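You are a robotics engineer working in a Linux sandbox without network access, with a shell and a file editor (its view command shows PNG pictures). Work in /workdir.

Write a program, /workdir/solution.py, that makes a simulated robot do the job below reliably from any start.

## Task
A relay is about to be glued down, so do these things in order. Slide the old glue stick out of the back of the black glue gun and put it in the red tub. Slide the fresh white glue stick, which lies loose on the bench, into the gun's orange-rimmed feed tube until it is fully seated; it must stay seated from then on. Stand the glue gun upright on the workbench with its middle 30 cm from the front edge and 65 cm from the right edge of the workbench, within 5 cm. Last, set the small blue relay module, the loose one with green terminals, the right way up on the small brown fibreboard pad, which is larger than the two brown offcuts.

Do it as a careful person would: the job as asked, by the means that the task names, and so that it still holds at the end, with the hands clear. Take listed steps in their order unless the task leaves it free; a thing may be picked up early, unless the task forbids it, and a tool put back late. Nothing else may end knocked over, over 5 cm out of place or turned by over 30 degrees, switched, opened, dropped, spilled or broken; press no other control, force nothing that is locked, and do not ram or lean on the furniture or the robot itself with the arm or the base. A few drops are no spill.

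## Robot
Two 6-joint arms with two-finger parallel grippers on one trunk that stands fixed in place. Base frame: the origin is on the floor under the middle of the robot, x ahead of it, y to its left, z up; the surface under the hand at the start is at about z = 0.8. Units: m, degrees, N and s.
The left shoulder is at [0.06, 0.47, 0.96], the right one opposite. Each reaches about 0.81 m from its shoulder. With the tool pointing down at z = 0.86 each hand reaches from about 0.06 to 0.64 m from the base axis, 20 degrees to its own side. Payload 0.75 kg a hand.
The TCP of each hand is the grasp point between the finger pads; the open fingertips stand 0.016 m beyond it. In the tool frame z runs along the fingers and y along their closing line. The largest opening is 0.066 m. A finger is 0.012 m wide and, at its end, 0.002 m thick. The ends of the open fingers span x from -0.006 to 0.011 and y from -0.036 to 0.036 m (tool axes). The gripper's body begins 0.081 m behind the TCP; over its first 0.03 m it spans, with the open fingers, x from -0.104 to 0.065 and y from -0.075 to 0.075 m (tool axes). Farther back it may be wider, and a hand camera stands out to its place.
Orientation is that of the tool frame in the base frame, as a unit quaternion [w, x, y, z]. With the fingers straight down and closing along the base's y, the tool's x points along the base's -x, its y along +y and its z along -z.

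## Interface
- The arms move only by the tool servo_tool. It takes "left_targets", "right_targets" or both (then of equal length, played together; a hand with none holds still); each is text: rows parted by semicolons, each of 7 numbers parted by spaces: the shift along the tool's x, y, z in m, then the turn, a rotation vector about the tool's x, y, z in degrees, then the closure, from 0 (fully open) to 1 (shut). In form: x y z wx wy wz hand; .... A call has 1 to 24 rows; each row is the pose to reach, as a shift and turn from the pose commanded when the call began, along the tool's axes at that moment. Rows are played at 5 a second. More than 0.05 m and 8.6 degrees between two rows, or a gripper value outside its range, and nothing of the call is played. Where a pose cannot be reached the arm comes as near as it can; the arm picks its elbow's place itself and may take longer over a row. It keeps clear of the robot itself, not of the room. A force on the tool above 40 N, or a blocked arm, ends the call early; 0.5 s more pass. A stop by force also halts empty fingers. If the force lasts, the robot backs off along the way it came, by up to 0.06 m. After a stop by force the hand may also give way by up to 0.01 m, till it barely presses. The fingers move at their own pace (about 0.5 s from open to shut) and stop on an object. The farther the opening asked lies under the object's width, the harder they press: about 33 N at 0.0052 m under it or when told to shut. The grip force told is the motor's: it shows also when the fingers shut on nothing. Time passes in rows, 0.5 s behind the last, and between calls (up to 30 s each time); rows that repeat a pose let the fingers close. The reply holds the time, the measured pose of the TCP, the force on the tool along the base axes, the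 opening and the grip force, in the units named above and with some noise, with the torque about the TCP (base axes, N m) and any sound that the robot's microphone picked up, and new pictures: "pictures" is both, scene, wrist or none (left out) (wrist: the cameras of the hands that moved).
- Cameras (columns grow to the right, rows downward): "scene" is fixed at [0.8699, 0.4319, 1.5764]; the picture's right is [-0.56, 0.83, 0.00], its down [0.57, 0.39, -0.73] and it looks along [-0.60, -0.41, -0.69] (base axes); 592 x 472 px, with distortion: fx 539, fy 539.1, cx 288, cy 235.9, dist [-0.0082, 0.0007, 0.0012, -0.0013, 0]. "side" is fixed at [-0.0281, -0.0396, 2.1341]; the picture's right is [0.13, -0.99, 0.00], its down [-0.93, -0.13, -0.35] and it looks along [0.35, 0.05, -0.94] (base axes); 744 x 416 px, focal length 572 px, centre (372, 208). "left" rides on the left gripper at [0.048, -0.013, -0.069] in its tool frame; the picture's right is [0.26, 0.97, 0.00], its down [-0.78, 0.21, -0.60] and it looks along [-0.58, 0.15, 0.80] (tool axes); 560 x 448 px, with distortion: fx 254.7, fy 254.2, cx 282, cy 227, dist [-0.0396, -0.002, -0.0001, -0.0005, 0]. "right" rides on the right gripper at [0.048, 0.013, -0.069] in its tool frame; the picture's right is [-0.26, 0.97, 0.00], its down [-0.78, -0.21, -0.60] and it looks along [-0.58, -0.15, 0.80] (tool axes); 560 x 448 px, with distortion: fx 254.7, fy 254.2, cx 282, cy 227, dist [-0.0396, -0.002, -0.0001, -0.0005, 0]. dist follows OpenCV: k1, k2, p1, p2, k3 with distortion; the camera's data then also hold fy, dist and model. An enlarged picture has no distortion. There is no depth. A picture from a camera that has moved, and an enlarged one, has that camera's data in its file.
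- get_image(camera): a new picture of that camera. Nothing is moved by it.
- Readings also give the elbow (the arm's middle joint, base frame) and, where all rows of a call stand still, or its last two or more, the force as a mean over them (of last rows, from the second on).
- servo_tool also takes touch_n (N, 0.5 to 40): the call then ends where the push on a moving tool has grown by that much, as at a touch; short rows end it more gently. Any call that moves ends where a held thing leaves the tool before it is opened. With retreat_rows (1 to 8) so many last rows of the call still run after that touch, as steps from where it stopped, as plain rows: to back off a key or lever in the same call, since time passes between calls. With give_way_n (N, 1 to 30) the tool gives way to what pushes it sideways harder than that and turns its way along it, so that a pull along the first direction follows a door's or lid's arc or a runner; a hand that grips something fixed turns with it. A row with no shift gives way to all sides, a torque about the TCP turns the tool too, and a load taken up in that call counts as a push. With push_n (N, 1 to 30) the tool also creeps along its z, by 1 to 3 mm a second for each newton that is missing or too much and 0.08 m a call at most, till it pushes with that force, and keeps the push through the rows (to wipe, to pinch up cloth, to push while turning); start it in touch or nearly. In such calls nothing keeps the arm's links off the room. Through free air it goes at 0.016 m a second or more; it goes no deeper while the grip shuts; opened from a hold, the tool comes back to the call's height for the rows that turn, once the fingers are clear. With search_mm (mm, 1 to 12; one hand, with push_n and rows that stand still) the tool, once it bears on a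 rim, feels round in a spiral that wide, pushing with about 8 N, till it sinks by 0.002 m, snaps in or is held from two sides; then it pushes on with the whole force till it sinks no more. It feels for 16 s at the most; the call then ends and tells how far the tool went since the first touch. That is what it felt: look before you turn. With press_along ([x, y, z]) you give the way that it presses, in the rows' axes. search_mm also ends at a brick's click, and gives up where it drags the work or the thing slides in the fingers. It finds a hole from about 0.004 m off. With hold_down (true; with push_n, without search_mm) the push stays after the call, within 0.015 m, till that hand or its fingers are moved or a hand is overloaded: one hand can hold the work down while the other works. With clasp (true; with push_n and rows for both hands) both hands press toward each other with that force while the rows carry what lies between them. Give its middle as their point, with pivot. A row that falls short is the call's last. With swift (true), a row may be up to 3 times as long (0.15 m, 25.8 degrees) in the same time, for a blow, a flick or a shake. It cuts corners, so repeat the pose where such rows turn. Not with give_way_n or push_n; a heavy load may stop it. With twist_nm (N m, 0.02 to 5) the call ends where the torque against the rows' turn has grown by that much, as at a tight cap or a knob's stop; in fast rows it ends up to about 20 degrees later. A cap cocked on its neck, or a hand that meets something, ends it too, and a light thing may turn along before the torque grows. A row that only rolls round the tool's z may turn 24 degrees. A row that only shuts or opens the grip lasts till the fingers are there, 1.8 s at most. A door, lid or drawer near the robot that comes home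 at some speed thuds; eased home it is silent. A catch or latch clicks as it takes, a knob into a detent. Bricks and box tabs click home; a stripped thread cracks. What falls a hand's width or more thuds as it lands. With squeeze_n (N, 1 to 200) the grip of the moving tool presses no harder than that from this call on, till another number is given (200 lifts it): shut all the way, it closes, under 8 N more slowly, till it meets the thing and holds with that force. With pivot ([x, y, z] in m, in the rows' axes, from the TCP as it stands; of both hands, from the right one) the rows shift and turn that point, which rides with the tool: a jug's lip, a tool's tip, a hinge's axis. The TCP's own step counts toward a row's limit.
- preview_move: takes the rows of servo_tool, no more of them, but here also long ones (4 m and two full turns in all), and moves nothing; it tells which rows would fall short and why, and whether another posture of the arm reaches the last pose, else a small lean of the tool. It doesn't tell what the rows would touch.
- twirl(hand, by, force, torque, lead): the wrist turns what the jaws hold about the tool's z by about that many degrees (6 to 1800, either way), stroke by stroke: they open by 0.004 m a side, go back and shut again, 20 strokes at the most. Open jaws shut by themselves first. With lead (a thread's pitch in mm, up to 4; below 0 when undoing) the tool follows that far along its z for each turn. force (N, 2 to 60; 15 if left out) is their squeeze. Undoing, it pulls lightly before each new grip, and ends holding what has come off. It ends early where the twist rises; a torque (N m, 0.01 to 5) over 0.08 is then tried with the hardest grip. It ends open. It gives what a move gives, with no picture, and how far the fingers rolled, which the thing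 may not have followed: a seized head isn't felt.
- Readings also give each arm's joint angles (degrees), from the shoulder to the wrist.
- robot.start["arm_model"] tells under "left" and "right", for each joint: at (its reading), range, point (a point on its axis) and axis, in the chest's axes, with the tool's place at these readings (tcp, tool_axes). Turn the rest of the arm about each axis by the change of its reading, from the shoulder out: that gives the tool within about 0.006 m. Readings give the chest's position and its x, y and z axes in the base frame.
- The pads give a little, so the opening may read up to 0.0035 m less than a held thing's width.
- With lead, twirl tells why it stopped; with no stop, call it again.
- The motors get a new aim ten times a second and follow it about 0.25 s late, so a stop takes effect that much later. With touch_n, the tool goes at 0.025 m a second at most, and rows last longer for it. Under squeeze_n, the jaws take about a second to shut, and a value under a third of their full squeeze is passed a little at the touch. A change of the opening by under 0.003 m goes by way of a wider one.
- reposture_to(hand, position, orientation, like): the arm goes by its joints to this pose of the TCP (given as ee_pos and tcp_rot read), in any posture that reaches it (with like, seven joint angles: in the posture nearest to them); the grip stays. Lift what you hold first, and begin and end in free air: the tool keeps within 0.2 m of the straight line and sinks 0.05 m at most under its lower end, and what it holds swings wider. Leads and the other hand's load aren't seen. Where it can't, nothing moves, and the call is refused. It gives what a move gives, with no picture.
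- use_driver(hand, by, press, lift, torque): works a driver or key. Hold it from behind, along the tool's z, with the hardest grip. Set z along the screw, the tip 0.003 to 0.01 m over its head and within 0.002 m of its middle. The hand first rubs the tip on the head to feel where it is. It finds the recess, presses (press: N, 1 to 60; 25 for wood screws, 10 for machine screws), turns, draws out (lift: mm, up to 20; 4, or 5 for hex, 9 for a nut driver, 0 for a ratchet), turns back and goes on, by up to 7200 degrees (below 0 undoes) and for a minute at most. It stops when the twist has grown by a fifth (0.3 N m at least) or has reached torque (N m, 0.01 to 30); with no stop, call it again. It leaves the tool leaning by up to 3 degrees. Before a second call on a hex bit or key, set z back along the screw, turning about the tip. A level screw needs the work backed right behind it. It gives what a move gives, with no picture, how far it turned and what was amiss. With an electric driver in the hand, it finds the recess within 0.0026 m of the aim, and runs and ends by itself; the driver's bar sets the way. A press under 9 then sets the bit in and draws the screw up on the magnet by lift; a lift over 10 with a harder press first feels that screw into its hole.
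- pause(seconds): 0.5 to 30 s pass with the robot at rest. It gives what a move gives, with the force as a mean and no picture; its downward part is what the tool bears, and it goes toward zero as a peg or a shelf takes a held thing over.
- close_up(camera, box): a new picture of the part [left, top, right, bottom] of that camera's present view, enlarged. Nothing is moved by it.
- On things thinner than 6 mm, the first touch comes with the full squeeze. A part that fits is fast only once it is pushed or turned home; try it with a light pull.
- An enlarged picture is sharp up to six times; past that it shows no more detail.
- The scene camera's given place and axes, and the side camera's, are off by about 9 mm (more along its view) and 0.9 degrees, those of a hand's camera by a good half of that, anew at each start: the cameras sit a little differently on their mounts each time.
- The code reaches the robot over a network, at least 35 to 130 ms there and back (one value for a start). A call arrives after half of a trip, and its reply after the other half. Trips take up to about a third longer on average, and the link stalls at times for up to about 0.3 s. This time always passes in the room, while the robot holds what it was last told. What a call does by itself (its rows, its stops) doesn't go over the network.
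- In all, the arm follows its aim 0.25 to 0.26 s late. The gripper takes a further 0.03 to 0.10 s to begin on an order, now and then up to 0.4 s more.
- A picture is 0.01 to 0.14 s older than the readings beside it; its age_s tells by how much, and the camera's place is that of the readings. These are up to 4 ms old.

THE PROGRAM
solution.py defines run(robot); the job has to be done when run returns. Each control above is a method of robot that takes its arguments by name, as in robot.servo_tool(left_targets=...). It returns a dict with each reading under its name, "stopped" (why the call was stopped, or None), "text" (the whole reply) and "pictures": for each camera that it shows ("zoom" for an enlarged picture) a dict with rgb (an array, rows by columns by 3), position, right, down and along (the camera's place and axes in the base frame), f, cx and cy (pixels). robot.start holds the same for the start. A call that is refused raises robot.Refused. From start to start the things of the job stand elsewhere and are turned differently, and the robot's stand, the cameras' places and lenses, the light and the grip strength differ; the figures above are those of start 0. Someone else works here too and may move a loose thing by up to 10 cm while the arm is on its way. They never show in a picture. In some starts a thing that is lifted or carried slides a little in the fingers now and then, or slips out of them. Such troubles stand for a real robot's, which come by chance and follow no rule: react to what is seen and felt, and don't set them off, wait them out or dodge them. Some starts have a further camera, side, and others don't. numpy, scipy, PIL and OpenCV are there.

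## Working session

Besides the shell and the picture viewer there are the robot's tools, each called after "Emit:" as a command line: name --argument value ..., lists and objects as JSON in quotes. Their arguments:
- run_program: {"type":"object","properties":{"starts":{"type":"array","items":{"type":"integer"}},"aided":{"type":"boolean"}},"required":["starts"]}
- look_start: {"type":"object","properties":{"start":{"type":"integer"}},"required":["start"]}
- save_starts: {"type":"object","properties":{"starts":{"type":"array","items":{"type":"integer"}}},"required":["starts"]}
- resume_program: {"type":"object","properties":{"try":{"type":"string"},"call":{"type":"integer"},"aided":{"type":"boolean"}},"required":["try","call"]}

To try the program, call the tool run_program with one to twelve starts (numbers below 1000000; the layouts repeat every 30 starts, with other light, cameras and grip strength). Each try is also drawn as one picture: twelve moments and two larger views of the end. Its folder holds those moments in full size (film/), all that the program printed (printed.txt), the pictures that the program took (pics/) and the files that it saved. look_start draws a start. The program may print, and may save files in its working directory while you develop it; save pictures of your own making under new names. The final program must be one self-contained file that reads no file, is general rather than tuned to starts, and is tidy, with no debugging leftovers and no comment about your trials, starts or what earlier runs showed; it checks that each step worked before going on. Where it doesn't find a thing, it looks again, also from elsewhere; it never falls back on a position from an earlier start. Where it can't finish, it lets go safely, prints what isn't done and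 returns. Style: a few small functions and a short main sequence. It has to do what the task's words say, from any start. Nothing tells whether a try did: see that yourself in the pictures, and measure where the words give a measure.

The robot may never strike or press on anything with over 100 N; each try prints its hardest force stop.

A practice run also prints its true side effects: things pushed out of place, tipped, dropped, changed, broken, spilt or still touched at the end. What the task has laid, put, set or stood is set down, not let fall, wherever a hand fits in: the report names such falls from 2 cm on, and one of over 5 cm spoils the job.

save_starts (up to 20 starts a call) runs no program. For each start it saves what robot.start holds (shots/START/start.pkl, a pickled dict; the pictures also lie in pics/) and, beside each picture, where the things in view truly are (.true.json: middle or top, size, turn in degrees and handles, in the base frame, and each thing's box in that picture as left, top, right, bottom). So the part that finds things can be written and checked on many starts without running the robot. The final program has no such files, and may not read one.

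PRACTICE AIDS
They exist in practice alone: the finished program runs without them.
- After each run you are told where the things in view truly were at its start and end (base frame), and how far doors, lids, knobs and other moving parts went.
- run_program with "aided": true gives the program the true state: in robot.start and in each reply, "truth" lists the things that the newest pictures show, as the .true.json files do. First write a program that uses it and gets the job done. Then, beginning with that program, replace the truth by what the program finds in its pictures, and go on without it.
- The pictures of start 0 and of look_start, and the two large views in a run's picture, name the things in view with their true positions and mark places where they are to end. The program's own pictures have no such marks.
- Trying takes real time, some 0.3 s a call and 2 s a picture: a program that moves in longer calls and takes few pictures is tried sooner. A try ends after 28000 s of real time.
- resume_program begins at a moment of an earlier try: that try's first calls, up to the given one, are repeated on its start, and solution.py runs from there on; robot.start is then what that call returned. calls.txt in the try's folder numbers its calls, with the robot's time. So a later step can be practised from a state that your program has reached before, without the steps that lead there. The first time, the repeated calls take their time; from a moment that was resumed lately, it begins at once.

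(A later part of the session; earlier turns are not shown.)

Emit:
run_program --starts '[625435,344776,310119,323804,461880,532492,794503,393518,464509]'

```text
start 625435: the program ran to its end; ended at 729 s after 421 calls; force stops 0; side effects: none; picture: runs/052_start625435/film.png
truly, at the start (base frame, m): hot glue stick middle [0.621, 0.096, 0.904], turned 113.0 degrees; spent cell tub middle [0.37, -0.244, 0.82], turned -166.0 degrees; hot glue stick middle [0.414, -0.029, 0.804], turned -166.0 degrees; glue gun feed tube top [0.608, 0.125, 0.866], turned -96.0 degrees; glue gun middle [0.619, 0.101, 0.86], turned 113.0 degrees; workbench middle [0.67, 0.21, 0.4], turned -90.0 degrees; relay module middle [0.343, 0.085, 0.808], turned 9.0 degrees; fibreboard mounting pad middle [0.418, 0.268, 0.803], turned -121.0 degrees; fan test button middle [0.538, 0.248, 0.825], slid to -0.0 (shut 0.0, open 0.002); speed dial middle [0.538, 0.305, 0.829], turned to 0.0 degrees (shut 0.0, open 240.0); charge switch middle [0.538, 0.355, 0.824], turned to -12.0 degrees (shut -12.0, open 12.0); red motor wire middle [0.607, 0.243, 0.838]; load switch middle [0.538, 0.4, 0.824], turned to -12.0 degrees (shut -12.0, open 12.0); battery board middle [0.59, 0.285, 0.822], turned -90.0 degrees; black battery wire middle [0.626, 0.248, 0.831]; black current sensor link wire middle [0.612, 0.24, 0.81]
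truly, at the end (base frame, m): hot glue stick middle [0.367, -0.254, 0.806], turned -18.0 degrees; spent cell tub middle [0.37, -0.244, 0.82], turned -166.0 degrees; hot glue stick middle [0.517, -0.029, 0.903], turned 1.0 degrees; glue gun feed tube top [0.486, -0.029, 0.864], turned -28.0 degrees; glue gun middle [0.512, -0.029, 0.858], turned -180.0 degrees; workbench middle [0.67, 0.21, 0.4], turned -90.0 degrees; relay module middle [0.419, 0.269, 0.814], turned 59.0 degrees; fibreboard mounting pad middle [0.418, 0.268, 0.803], turned -121.0 degrees; cap middle [0.365, -0.5, 0.929], turned -90.0 degrees; bottle of rinse water middle [0.365, -0.5, 0.868], turned -90.0 degrees; flux cleaning toothbrush middle [0.275, -0.55, 0.808], turned -82.0 degrees; lab beaker middle [0.38, -0.605, 0.847], turned -90.0 degrees; load switch middle [0.538, 0.4, 0.824], turned to -12.0 degrees (shut -12.0, open 12.0); charge switch middle [0.538, 0.355, 0.824], turned to -12.0 degrees (shut -12.0, open 12.0); fibreboard offcut middle [0.53, 0.55, 0.801], turned -20.0 degrees; speed dial middle [0.538, 0.305, 0.829], turned to 0.0 degrees (shut 0.0, open 240.0)
truly, parts that move: fan test button slides from 0 (shut) to 2 (open) mm: -0 at the start, -0 to -0 on the way, -0 at the end; speed dial turns from 0 (shut) to 240 (open) degrees: 0 at the start, 0 to 0 on the way, 0 at the end; charge switch turns from -12 (shut) to 12 (open) degrees: -12 at the start, -12 to -12 on the way, -12 at the end; load switch turns from -12 (shut) to 12 (open) degrees: -12 at the start, -12 to -12 on the way, -12 at the end; test button slides from 0 (shut) to 2 (open) mm: -0 at the start, -0 to -0 on the way, -0 at the end; tester bay spring slides from -2 (shut) to 1 (open) mm: -1.6 at the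 start, -1.6 to -1.6 on the way, -1.6 at the end; glue gun trigger turns from 0 (shut) to 16 (open) degrees: -0 at the start, -0 to -0 on the way, -0 at the end; back holder bay spring slides from -2 (shut) to 1 (open) mm: -0.1 at the start, -0.1 to -0.1 on the way, -0.1 at the end

start 344776: the program ran to its end; ended at 661 s after 375 calls; force stops 0; side effects: none; picture: runs/052_start344776/film.png
truly, at the start (base frame, m): hot glue stick middle [0.621, 0.146, 0.904], turned 113.0 degrees; spent cell tub middle [0.402, -0.215, 0.82], turned 121.0 degrees; hot glue stick middle [0.46, 0.02, 0.804], turned -81.0 degrees; glue gun feed tube top [0.608, 0.175, 0.866], turned -96.0 degrees; glue gun middle [0.619, 0.151, 0.86], turned 113.0 degrees; workbench middle [0.67, 0.26, 0.4], turned -90.0 degrees; relay module middle [0.383, 0.102, 0.808], turned -23.0 degrees; fibreboard mounting pad middle [0.421, 0.285, 0.803], turned -97.0 degrees; fan test button middle [0.538, 0.298, 0.825], slid to -0.0 (shut 0.0, open 0.002); speed dial middle [0.538, 0.355, 0.829], turned to 0.0 degrees (shut 0.0, open 240.0); test button middle [0.566, -0.189, 0.823], slid to -0.0 (shut 0.0, open 0.002); charge switch middle [0.538, 0.405, 0.824], turned to -12.0 degrees (shut -12.0, open 12.0); red motor wire middle [0.607, 0.293, 0.838]; cell tester middle [0.58, -0.16, 0.815], turned -90.0 degrees; glue gun trigger middle [0.618, 0.152, 0.839], turned to -0.0 degrees (shut 0.0, open 16.0); battery board middle [0.59, 0.335, 0.822], turned -90.0 degrees
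truly, at the end (base frame, m): hot glue stick middle [0.399, -0.213, 0.806], turned -26.0 degrees; spent cell tub middle [0.402, -0.215, 0.82], turned 121.0 degrees; hot glue stick middle [0.514, 0.025, 0.903], turned -176.0 degrees; glue gun feed tube top [0.483, 0.023, 0.864], turned -25.0 degrees; glue gun middle [0.509, 0.025, 0.858], turned -176.0 degrees; workbench middle [0.67, 0.26, 0.4], turned -90.0 degrees; relay module middle [0.422, 0.286, 0.814], turned 10.0 degrees; fibreboard mounting pad middle [0.421, 0.285, 0.803], turned -97.0 degrees; cap middle [0.365, -0.45, 0.929], turned -90.0 degrees; bottle of rinse water middle [0.365, -0.45, 0.868], turned -90.0 degrees; lab beaker middle [0.38, -0.555, 0.847], turned -90.0 degrees; flux cleaning toothbrush middle [0.275, -0.5, 0.808], turned -82.0 degrees; charge switch middle [0.538, 0.405, 0.824], turned to -12.0 degrees (shut -12.0, open 12.0); speed dial middle [0.538, 0.355, 0.829], turned to 0.0 degrees (shut 0.0, open 240.0); fan test button middle [0.538, 0.298, 0.825], slid to -0.0 (shut 0.0, open 0.002)
truly, parts that move: fan test button slides from 0 (shut) to 2 (open) mm: -0 at the start, -0 to -0 on the way, -0 at the end; speed dial turns from 0 (shut) to 240 (open) degrees: 0 at the start, 0 to 0 on the way, 0 at the end; test button slides from 0 (shut) to 2 (open) mm: -0 at the start, -0 to -0 on the way, -0 at the end; charge switch turns from -12 (shut) to 12 (open) degrees: -12 at the start, -12 to -12 on the way, -12 at the end; glue gun trigger turns from 0 (shut) to 16 (open) degrees: -0 at the start, -0 to -0 on the way, -0 at the end; load switch turns from -12 (shut) to 12 (open) degrees: -12 at the start, -12 to -12 on the way, -12 at the end; tester bay spring slides from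 -2 (shut) to 1 (open) mm: -1.6 at the start, -1.6 to -1.6 on the way, -1.6 at the end; front holder bay spring slides from -2 (shut) to 1 (open) mm: -0.1 at the start, -0.1 to -0.1 on the way, -0.1 at the end

start 310119: the program ran to its end; ended at 656 s after 375 calls; force stops 0; side effects: none; picture: runs/052_start310119/film.png
truly, at the start (base frame, m): hot glue stick middle [0.671, 0.096, 0.904], turned 113.0 degrees; spent cell tub middle [0.469, -0.211, 0.82], turned 104.0 degrees; hot glue stick middle [0.393, 0.071, 0.804], turned 179.0 degrees; glue gun feed tube top [0.658, 0.125, 0.866], turned -96.0 degrees; glue gun middle [0.669, 0.101, 0.86], turned 113.0 degrees; workbench middle [0.72, 0.21, 0.4], turned -90.0 degrees; relay module middle [0.314, -0.061, 0.808], turned 65.0 degrees; fibreboard mounting pad middle [0.409, 0.143, 0.803], turned -111.0 degrees; fan test button middle [0.588, 0.248, 0.825], slid to -0.0 (shut 0.0, open 0.002); speed dial middle [0.588, 0.305, 0.829], turned to 0.0 degrees (shut 0.0, open 240.0); test button middle [0.616, -0.239, 0.823], slid to -0.0 (shut 0.0, open 0.002); cap middle [0.415, -0.5, 0.929], turned -90.0 degrees; cell tester middle [0.63, -0.21, 0.815], turned -90.0 degrees; glue gun trigger middle [0.668, 0.102, 0.839], turned to -0.0 degrees (shut 0.0, open 16.0); red motor wire middle [0.657, 0.243, 0.838]; charge switch middle [0.588, 0.355, 0.824], turned to -12.0 degrees (shut -12.0, open 12.0)
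truly, at the end (base frame, m): hot glue stick middle [0.475, -0.204, 0.806], turned 137.0 degrees; spent cell tub middle [0.469, -0.211, 0.82], turned 104.0 degrees; hot glue stick middle [0.568, -0.031, 0.903], turned 2.0 degrees; glue gun feed tube top [0.537, -0.032, 0.864], turned -27.0 degrees; glue gun middle [0.563, -0.031, 0.858], turned -178.0 degrees; workbench middle [0.72, 0.21, 0.4], turned -90.0 degrees; relay module middle [0.41, 0.143, 0.814], turned 98.0 degrees; fibreboard mounting pad middle [0.409, 0.143, 0.803], turned -111.0 degrees; cap middle [0.415, -0.5, 0.929], turned -90.0 degrees; bottle of rinse water middle [0.415, -0.5, 0.868], turned -90.0 degrees; flux cleaning toothbrush middle [0.325, -0.55, 0.808], turned -82.0 degrees; lab beaker middle [0.43, -0.605, 0.847], turned -90.0 degrees; load switch middle [0.588, 0.4, 0.824], turned to -12.0 degrees (shut -12.0, open 12.0); charge switch middle [0.588, 0.355, 0.824], turned to -12.0 degrees (shut -12.0, open 12.0)
truly, parts that move: fan test button slides from 0 (shut) to 2 (open) mm: -0 at the start, -0 to -0 on the way, -0 at the end; speed dial turns from 0 (shut) to 240 (open) degrees: 0 at the start, 0 to 0 on the way, 0 at the end; test button slides from 0 (shut) to 2 (open) mm: -0 at the start, -0 to -0 on the way, -0 at the end; glue gun trigger turns from 0 (shut) to 16 (open) degrees: -0 at the start, -0 to -0 on the way, -0 at the end; charge switch turns from -12 (shut) to 12 (open) degrees: -12 at the start, -12 to -12 on the way, -12 at the end; load switch turns from -12 (shut) to 12 (open) degrees: -12 at the start, -12 to -12 on the way, -12 at the end; tester bay spring slides from -2 (shut) to 1 (open) mm: -1.6 at the start, -1.6 to -1.6 on the way, -1.6 at the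 end; centre holder bay spring slides from -2 (shut) to 1 (open) mm: -0.1 at the start, -0.1 to -0.1 on the way, -0.1 at the end

start 323804: the program ran to its end; ended at 645 s after 366 calls; force stops 0; side effects: none; picture: runs/052_start323804/film.png
truly, at the start (base frame, m): hot glue stick middle [0.671, 0.146, 0.904], turned 113.0 degrees; spent cell tub middle [0.45, -0.174, 0.82], turned 71.0 degrees; hot glue stick middle [0.38, 0.045, 0.804], turned 174.0 degrees; glue gun feed tube top [0.658, 0.175, 0.866], turned -96.0 degrees; glue gun middle [0.669, 0.151, 0.86], turned 113.0 degrees; workbench middle [0.72, 0.26, 0.4], turned -90.0 degrees; relay module middle [0.286, 0.028, 0.808], turned 72.0 degrees; fibreboard mounting pad middle [0.358, 0.312, 0.803], turned -113.0 degrees; fan test button middle [0.588, 0.298, 0.825], slid to -0.0 (shut 0.0, open 0.002); speed dial middle [0.588, 0.355, 0.829], turned to 0.0 degrees (shut 0.0, open 240.0); charge switch middle [0.588, 0.405, 0.824], turned to -12.0 degrees (shut -12.0, open 12.0); red motor wire middle [0.657, 0.293, 0.838]; glue gun trigger middle [0.668, 0.152, 0.839], turned to -0.0 degrees (shut 0.0, open 16.0); battery board middle [0.64, 0.335, 0.822], turned -90.0 degrees; black battery wire middle [0.676, 0.298, 0.831]; black current sensor link wire middle [0.662, 0.29, 0.81]
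truly, at the end (base frame, m): hot glue stick middle [0.455, -0.172, 0.806], turned 105.0 degrees; spent cell tub middle [0.451, -0.172, 0.82], turned 70.0 degrees; hot glue stick middle [0.562, 0.02, 0.903], turned 178.0 degrees; glue gun feed tube top [0.531, 0.021, 0.864], turned -31.0 degrees; glue gun middle [0.557, 0.02, 0.858], turned 178.0 degrees; workbench middle [0.72, 0.26, 0.4], turned -90.0 degrees; relay module middle [0.357, 0.313, 0.814], turned -173.0 degrees; fibreboard mounting pad middle [0.358, 0.312, 0.803], turned -113.0 degrees; cap middle [0.415, -0.45, 0.929], turned -90.0 degrees; bottle of rinse water middle [0.415, -0.45, 0.868], turned -90.0 degrees; flux cleaning toothbrush middle [0.325, -0.5, 0.808], turned -82.0 degrees; lab beaker middle [0.43, -0.555, 0.847], turned -90.0 degrees; load switch middle [0.588, 0.45, 0.824], turned to -12.0 degrees (shut -12.0, open 12.0); charge switch middle [0.588, 0.405, 0.824], turned to -12.0 degrees (shut -12.0, open 12.0); speed dial middle [0.588, 0.355, 0.829], turned to 0.0 degrees (shut 0.0, open 240.0)
truly, parts that move: fan test button slides from 0 (shut) to 2 (open) mm: -0 at the start, -0 to -0 on the way, -0 at the end; speed dial turns from 0 (shut) to 240 (open) degrees: 0 at the start, 0 to 0 on the way, 0 at the end; charge switch turns from -12 (shut) to 12 (open) degrees: -12 at the start, -12 to -12 on the way, -12 at the end; glue gun trigger turns from 0 (shut) to 16 (open) degrees: -0 at the start, -0 to -0 on the way, -0 at the end; load switch turns from -12 (shut) to 12 (open) degrees: -12 at the start, -12 to -12 on the way, -12 at the end; test button slides from 0 (shut) to 2 (open) mm: -0 at the start, -0 to -0 on the way, -0 at the end; front holder bay spring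 slides from -2 (shut) to 1 (open) mm: -0.1 at the start, -0.1 to -0.1 on the way, -0.1 at the end; tester bay spring slides from -2 (shut) to 1 (open) mm: -1.6 at the start, -1.6 to -1.6 on the way, -1.6 at the end

start 461880: the program ran to its end; ended at 681 s after 394 calls; force stops 0; side effects: none; picture: runs/052_start461880/film.png
truly, at the start (base frame, m): hot glue stick middle [0.621, 0.146, 0.904], turned 113.0 degrees; spent cell tub middle [0.355, -0.232, 0.82], turned 10.0 degrees; hot glue stick middle [0.468, 0.108, 0.804], turned -130.0 degrees; glue gun feed tube top [0.608, 0.175, 0.866], turned -96.0 degrees; glue gun middle [0.619, 0.151, 0.86], turned 113.0 degrees; workbench middle [0.67, 0.26, 0.4], turned -90.0 degrees; relay module middle [0.27, -0.076, 0.808], turned 162.0 degrees; fibreboard mounting pad middle [0.345, 0.289, 0.803], turned -96.0 degrees; fan test button middle [0.538, 0.298, 0.825], slid to -0.0 (shut 0.0, open 0.002); glue gun trigger middle [0.618, 0.152, 0.839], turned to -0.0 degrees (shut 0.0, open 16.0); speed dial middle [0.538, 0.355, 0.829], turned to 0.0 degrees (shut 0.0, open 240.0); red motor wire middle [0.608, 0.293, 0.838]; lithium cell with the torn sleeve middle [0.626, 0.226, 0.814], turned 92.0 degrees; charge switch middle [0.538, 0.405, 0.824], turned to -12.0 degrees (shut -12.0, open 12.0); battery board middle [0.59, 0.335, 0.822], turned -90.0 degrees; test button middle [0.566, -0.189, 0.823], slid to -0.0 (shut 0.0, open 0.002)
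truly, at the end (base frame, m): hot glue stick middle [0.354, -0.232, 0.806], turned -23.0 degrees; spent cell tub middle [0.356, -0.232, 0.82], turned 10.0 degrees; hot glue stick middle [0.517, 0.018, 0.903], turned 177.0 degrees; glue gun feed tube top [0.486, 0.02, 0.864], turned -32.0 degrees; glue gun middle [0.512, 0.019, 0.858], turned 177.0 degrees; workbench middle [0.67, 0.26, 0.4], turned -90.0 degrees; relay module middle [0.345, 0.288, 0.814], turned 158.0 degrees; fibreboard mounting pad middle [0.346, 0.288, 0.803], turned -96.0 degrees; cap middle [0.365, -0.45, 0.929], turned -90.0 degrees; bottle of rinse water middle [0.365, -0.45, 0.868], turned -90.0 degrees; lab beaker middle [0.38, -0.555, 0.847], turned -90.0 degrees; flux cleaning toothbrush middle [0.275, -0.5, 0.808], turned -82.0 degrees; load switch middle [0.538, 0.45, 0.824], turned to -12.0 degrees (shut -12.0, open 12.0); charge switch middle [0.538, 0.405, 0.824], turned to -12.0 degrees (shut -12.0, open 12.0); speed dial middle [0.538, 0.355, 0.829], turned to 0.0 degrees (shut 0.0, open 240.0); fan test button middle [0.538, 0.298, 0.825], slid to -0.0 (shut 0.0, open 0.002)
truly, parts that move: fan test button slides from 0 (shut) to 2 (open) mm: -0 at the start, -0 to -0 on the way, -0 at the end; glue gun trigger turns from 0 (shut) to 16 (open) degrees: -0 at the start, -0 to -0 on the way, -0 at the end; speed dial turns from 0 (shut) to 240 (open) degrees: 0 at the start, 0 to 0 on the way, 0 at the end; charge switch turns from -12 (shut) to 12 (open) degrees: -12 at the start, -12 to -12 on the way, -12 at the end; test button slides from 0 (shut) to 2 (open) mm: -0 at the start, -0 to -0 on the way, -0 at the end; load switch turns from -12 (shut) to 12 (open) degrees: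 -12 at the start, -12 to -12 on the way, -12 at the end; tester bay spring slides from -2 (shut) to 1 (open) mm: -1.6 at the start, -1.6 to -1.6 on the way, -1.6 at the end; centre holder bay spring slides from -2 (shut) to 1 (open) mm: -0.1 at the start, -0.1 to -0.1 on the way, -0.1 at the end
While trying to set the relay the right way up on the pad: the left hand does not see the relay where it was

start 532492: the program ran to its end; ended at 668 s after 383 calls; force stops 0; side effects: none; picture: runs/052_start532492/film.png
truly, at the start (base frame, m): hot glue stick middle [0.621, 0.096, 0.904], turned 113.0 degrees; spent cell tub middle [0.438, -0.278, 0.82], turned -85.0 degrees; hot glue stick middle [0.426, -0.094, 0.804], turned 76.0 degrees; glue gun feed tube top [0.608, 0.125, 0.866], turned -96.0 degrees; glue gun middle [0.619, 0.101, 0.86], turned 113.0 degrees; workbench middle [0.67, 0.21, 0.4], turned -90.0 degrees; relay module middle [0.305, -0.133, 0.808], turned 155.0 degrees; fibreboard mounting pad middle [0.391, 0.204, 0.803], turned -101.0 degrees; fibreboard offcut middle [0.53, 0.55, 0.801], turned -20.0 degrees; wired circuit board middle [0.61, 0.7, 0.81], turned -84.0 degrees; heatproof board middle [0.61, 0.69, 0.802], turned -90.0 degrees; reel of solder middle [0.628, 0.86, 0.814], turned -90.0 degrees; test button middle [0.566, -0.239, 0.823], slid to -0.0 (shut 0.0, open 0.002); cell tester middle [0.579, -0.21, 0.815], turned -90.0 degrees; load switch middle [0.538, 0.4, 0.824], turned to -12.0 degrees (shut -12.0, open 12.0); soldering iron lead middle [0.622, 0.959, 0.806]
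truly, at the end (base frame, m): hot glue stick middle [0.44, -0.274, 0.806], turned 128.0 degrees; spent cell tub middle [0.438, -0.278, 0.82], turned -85.0 degrees; hot glue stick middle [0.519, -0.026, 0.903], turned 177.0 degrees; glue gun feed tube top [0.488, -0.025, 0.864], turned -31.0 degrees; glue gun middle [0.514, -0.026, 0.858], turned 178.0 degrees; workbench middle [0.67, 0.21, 0.4], turned -90.0 degrees; relay module middle [0.392, 0.209, 0.814], turned 171.0 degrees; fibreboard mounting pad middle [0.391, 0.204, 0.803], turned -101.0 degrees; cap middle [0.365, -0.5, 0.929], turned -90.0 degrees; bottle of rinse water middle [0.365, -0.5, 0.868], turned -90.0 degrees; flux cleaning toothbrush middle [0.275, -0.55, 0.808], turned -82.0 degrees; lab beaker middle [0.38, -0.605, 0.847], turned -90.0 degrees; load switch middle [0.538, 0.4, 0.824], turned to -12.0 degrees (shut -12.0, open 12.0); charge switch middle [0.538, 0.355, 0.824], turned to -12.0 degrees (shut -12.0, open 12.0); fibreboard offcut middle [0.53, 0.55, 0.801], turned -20.0 degrees; speed dial middle [0.538, 0.305, 0.829], turned to 0.0 degrees (shut 0.0, open 240.0)
truly, parts that move: test button slides from 0 (shut) to 2 (open) mm: -0 at the start, -0 to -0 on the way, -0 at the end; load switch turns from -12 (shut) to 12 (open) degrees: -12 at the start, -12 to -12 on the way, -12 at the end; charge switch turns from -12 (shut) to 12 (open) degrees: -12 at the start, -12 to -12 on the way, -12 at the end; speed dial turns from 0 (shut) to 240 (open) degrees: 0 at the start, 0 to 0 on the way, 0 at the end; fan test button slides from 0 (shut) to 2 (open) mm: -0 at the start, -0 to -0 on the way, -0 at the end; glue gun trigger turns from 0 (shut) to 16 (open) degrees: -0 at the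 start, -0 to -0 on the way, -0 at the end; back holder bay spring slides from -2 (shut) to 1 (open) mm: -0.1 at the start, -0.1 to -0.1 on the way, -0.1 at the end; tester bay spring slides from -2 (shut) to 1 (open) mm: -1.6 at the start, -1.6 to -1.6 on the way, -1.6 at the end

start 794503: the program ran to its end; ended at 606 s after 343 calls; force stops 0; side effects: none; picture: runs/052_start794503/film.png
truly, at the start (base frame, m): hot glue stick middle [0.621, 0.096, 0.904], turned 113.0 degrees; spent cell tub middle [0.432, -0.221, 0.82], turned 27.0 degrees; hot glue stick middle [0.323, -0.025, 0.804], turned -80.0 degrees; glue gun feed tube top [0.608, 0.125, 0.866], turned -96.0 degrees; glue gun middle [0.619, 0.101, 0.86], turned 113.0 degrees; workbench middle [0.67, 0.21, 0.4], turned -90.0 degrees; relay module middle [0.374, -0.082, 0.808], turned -11.0 degrees; fibreboard mounting pad middle [0.424, 0.239, 0.803], turned 13.0 degrees; fan test button middle [0.538, 0.248, 0.825], slid to -0.0 (shut 0.0, open 0.002); speed dial middle [0.538, 0.305, 0.829], turned to 0.0 degrees (shut 0.0, open 240.0); charge switch middle [0.538, 0.355, 0.824], turned to -12.0 degrees (shut -12.0, open 12.0); red motor wire middle [0.607, 0.243, 0.838]; battery board middle [0.59, 0.285, 0.822], turned -90.0 degrees; load switch middle [0.538, 0.4, 0.824], turned to -12.0 degrees (shut -12.0, open 12.0); test button middle [0.566, -0.239, 0.823], slid to -0.0 (shut 0.0, open 0.002); black battery wire middle [0.626, 0.248, 0.831]
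truly, at the end (base frame, m): hot glue stick middle [0.434, -0.223, 0.806], turned -122.0 degrees; spent cell tub middle [0.432, -0.221, 0.82], turned 27.0 degrees; hot glue stick middle [0.518, -0.023, 0.903], turned 180.0 degrees; glue gun feed tube top [0.487, -0.023, 0.864], turned -29.0 degrees; glue gun middle [0.513, -0.023, 0.858], turned -180.0 degrees; workbench middle [0.67, 0.21, 0.4], turned -90.0 degrees; relay module middle [0.425, 0.239, 0.814], turned -31.0 degrees; fibreboard mounting pad middle [0.424, 0.239, 0.803], turned 13.0 degrees; cap middle [0.365, -0.5, 0.929], turned -90.0 degrees; bottle of rinse water middle [0.365, -0.5, 0.868], turned -90.0 degrees; flux cleaning toothbrush middle [0.275, -0.55, 0.808], turned -82.0 degrees; lab beaker middle [0.38, -0.605, 0.847], turned -90.0 degrees; load switch middle [0.538, 0.4, 0.824], turned to -12.0 degrees (shut -12.0, open 12.0); charge switch middle [0.538, 0.355, 0.824], turned to -12.0 degrees (shut -12.0, open 12.0); fibreboard offcut middle [0.53, 0.55, 0.801], turned -20.0 degrees; speed dial middle [0.538, 0.305, 0.829], turned to 0.0 degrees (shut 0.0, open 240.0)
truly, parts that move: fan test button slides from 0 (shut) to 2 (open) mm: -0 at the start, -0 to -0 on the way, -0 at the end; speed dial turns from 0 (shut) to 240 (open) degrees: 0 at the start, 0 to 0 on the way, 0 at the end; charge switch turns from -12 (shut) to 12 (open) degrees: -12 at the start, -12 to -12 on the way, -12 at the end; load switch turns from -12 (shut) to 12 (open) degrees: -12 at the start, -12 to -12 on the way, -12 at the end; test button slides from 0 (shut) to 2 (open) mm: -0 at the start, -0 to -0 on the way, -0 at the end; tester bay spring slides from -2 (shut) to 1 (open) mm: -1.6 at the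 start, -1.6 to -1.6 on the way, -1.6 at the end; glue gun trigger turns from 0 (shut) to 16 (open) degrees: -0 at the start, -0 to -0 on the way, -0 at the end; front holder bay spring slides from -2 (shut) to 1 (open) mm: -0.1 at the start, -0.1 to -0.1 on the way, -0.1 at the end

start 393518: the program ran to its end; ended at 644 s after 373 calls; force stops 0; side effects: none; picture: runs/052_start393518/film.png
truly, at the start (base frame, m): hot glue stick middle [0.621, 0.046, 0.904], turned 113.0 degrees; spent cell tub middle [0.314, -0.297, 0.82], turned -92.0 degrees; hot glue stick middle [0.464, -0.044, 0.804], turned 113.0 degrees; glue gun feed tube top [0.608, 0.075, 0.866], turned -96.0 degrees; glue gun middle [0.619, 0.051, 0.86], turned 113.0 degrees; workbench middle [0.67, 0.16, 0.4], turned -90.0 degrees; relay module middle [0.366, 0.039, 0.808], turned -67.0 degrees; fibreboard mounting pad middle [0.424, 0.189, 0.803], turned -90.0 degrees; fan test button middle [0.538, 0.198, 0.825], slid to -0.0 (shut 0.0, open 0.002); speed dial middle [0.538, 0.255, 0.829], turned to 0.0 degrees (shut 0.0, open 240.0); charge switch middle [0.538, 0.305, 0.824], turned to -12.0 degrees (shut -12.0, open 12.0); red motor wire middle [0.607, 0.193, 0.838]; battery board middle [0.59, 0.235, 0.822], turned -90.0 degrees; test button middle [0.566, -0.289, 0.823], slid to -0.0 (shut 0.0, open 0.002); cell tester middle [0.579, -0.26, 0.815], turned -90.0 degrees; load switch middle [0.538, 0.35, 0.824], turned to -12.0 degrees (shut -12.0, open 12.0)
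truly, at the end (base frame, m): hot glue stick middle [0.319, -0.298, 0.806], turned 57.0 degrees; spent cell tub middle [0.314, -0.297, 0.82], turned -92.0 degrees; hot glue stick middle [0.515, -0.08, 0.903], turned 176.0 degrees; glue gun feed tube top [0.483, -0.079, 0.864], turned -32.0 degrees; glue gun middle [0.51, -0.08, 0.858], turned 177.0 degrees; workbench middle [0.67, 0.16, 0.4], turned -90.0 degrees; relay module middle [0.427, 0.187, 0.814], turned -60.0 degrees; fibreboard mounting pad middle [0.425, 0.189, 0.803], turned -90.0 degrees; cap middle [0.365, -0.55, 0.929], turned -90.0 degrees; bottle of rinse water middle [0.365, -0.55, 0.868], turned -90.0 degrees; flux cleaning toothbrush middle [0.275, -0.6, 0.808], turned -82.0 degrees; lab beaker middle [0.38, -0.655, 0.847], turned -90.0 degrees; load switch middle [0.538, 0.35, 0.824], turned to -12.0 degrees (shut -12.0, open 12.0); charge switch middle [0.538, 0.305, 0.824], turned to -12.0 degrees (shut -12.0, open 12.0); speed dial middle [0.538, 0.255, 0.829], turned to 0.0 degrees (shut 0.0, open 240.0); test button middle [0.566, -0.289, 0.823], slid to -0.0 (shut 0.0, open 0.002)
truly, parts that move: fan test button slides from 0 (shut) to 2 (open) mm: -0 at the start, -0 to -0 on the way, -0 at the end; speed dial turns from 0 (shut) to 240 (open) degrees: 0 at the start, 0 to 0 on the way, 0 at the end; charge switch turns from -12 (shut) to 12 (open) degrees: -12 at the start, -12 to -12 on the way, -12 at the end; test button slides from 0 (shut) to 2 (open) mm: -0 at the start, -0 to -0 on the way, -0 at the end; load switch turns from -12 (shut) to 12 (open) degrees: -12 at the start, -12 to -12 on the way, -12 at the end; tester bay spring slides from -2 (shut) to 1 (open) mm: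 -1.6 at the start, -1.6 to -1.6 on the way, -1.6 at the end; glue gun trigger turns from 0 (shut) to 16 (open) degrees: -0 at the start, -0 to -0 on the way, -0 at the end; front holder bay spring slides from -2 (shut) to 1 (open) mm: -0.1 at the start, -0.1 to -0.1 on the way, -0.1 at the end

start 464509: the program ran to its end; ended at 631 s after 347 calls; force stops 0; side effects: none; picture: runs/052_start464509/film.png
truly, at the start (base frame, m): hot glue stick middle [0.621, 0.096, 0.904], turned 113.0 degrees; spent cell tub middle [0.442, -0.2, 0.82], turned -134.0 degrees; hot glue stick middle [0.33, 0.016, 0.804], turned -19.0 degrees; glue gun feed tube top [0.608, 0.125, 0.866], turned -96.0 degrees; glue gun middle [0.619, 0.101, 0.86], turned 113.0 degrees; workbench middle [0.67, 0.21, 0.4], turned -90.0 degrees; relay module middle [0.333, -0.104, 0.808], turned 26.0 degrees; fibreboard mounting pad middle [0.367, 0.218, 0.803], turned -45.0 degrees; fan test button middle [0.538, 0.248, 0.825], slid to -0.0 (shut 0.0, open 0.002); speed dial middle [0.538, 0.305, 0.829], turned to 0.0 degrees (shut 0.0, open 240.0); test button middle [0.566, -0.239, 0.823], slid to -0.0 (shut 0.0, open 0.002); cell tester middle [0.58, -0.21, 0.815], turned -90.0 degrees; red motor wire middle [0.607, 0.243, 0.838]; charge switch middle [0.538, 0.355, 0.824], turned to -12.0 degrees (shut -12.0, open 12.0); glue gun trigger middle [0.618, 0.102, 0.839], turned to -0.0 degrees (shut 0.0, open 16.0); battery board middle [0.59, 0.285, 0.822], turned -90.0 degrees
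truly, at the end (base frame, m): hot glue stick middle [0.439, -0.201, 0.806], turned -165.0 degrees; spent cell tub middle [0.442, -0.2, 0.82], turned -134.0 degrees; hot glue stick middle [0.516, -0.017, 0.903], turned 180.0 degrees; glue gun feed tube top [0.485, -0.017, 0.864], turned -30.0 degrees; glue gun middle [0.511, -0.017, 0.858], turned 179.0 degrees; workbench middle [0.67, 0.21, 0.4], turned -90.0 degrees; relay module middle [0.367, 0.22, 0.814], turned 150.0 degrees; fibreboard mounting pad middle [0.367, 0.218, 0.803], turned -45.0 degrees; cap middle [0.365, -0.5, 0.929], turned -90.0 degrees; bottle of rinse water middle [0.365, -0.5, 0.868], turned -90.0 degrees; flux cleaning toothbrush middle [0.275, -0.55, 0.808], turned -82.0 degrees; lab beaker middle [0.38, -0.605, 0.847], turned -90.0 degrees; load switch middle [0.538, 0.4, 0.824], turned to -12.0 degrees (shut -12.0, open 12.0); charge switch middle [0.538, 0.355, 0.824], turned to -12.0 degrees (shut -12.0, open 12.0); fibreboard offcut middle [0.53, 0.55, 0.801], turned -20.0 degrees; speed dial middle [0.538, 0.305, 0.829], turned to 0.0 degrees (shut 0.0, open 240.0)
truly, parts that move: fan test button slides from 0 (shut) to 2 (open) mm: -0 at the start, -0 to -0 on the way, -0 at the end; speed dial turns from 0 (shut) to 240 (open) degrees: 0 at the start, 0 to 0 on the way, 0 at the end; test button slides from 0 (shut) to 2 (open) mm: -0 at the start, -0 to -0 on the way, -0 at the end; charge switch turns from -12 (shut) to 12 (open) degrees: -12 at the start, -12 to -12 on the way, -12 at the end; glue gun trigger turns from 0 (shut) to 16 (open) degrees: -0 at the start, -0 to -0 on the way, -0 at the end; tester bay spring slides from -2 (shut) to 1 (open) mm: -1.6 at the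 start, -1.6 to -1.6 on the way, -1.6 at the end; load switch turns from -12 (shut) to 12 (open) degrees: -12 at the start, -12 to -12 on the way, -12 at the end; back holder bay spring slides from -2 (shut) to 1 (open) mm: -0.1 at the start, -0.1 to -0.1 on the way, -0.1 at the end
```

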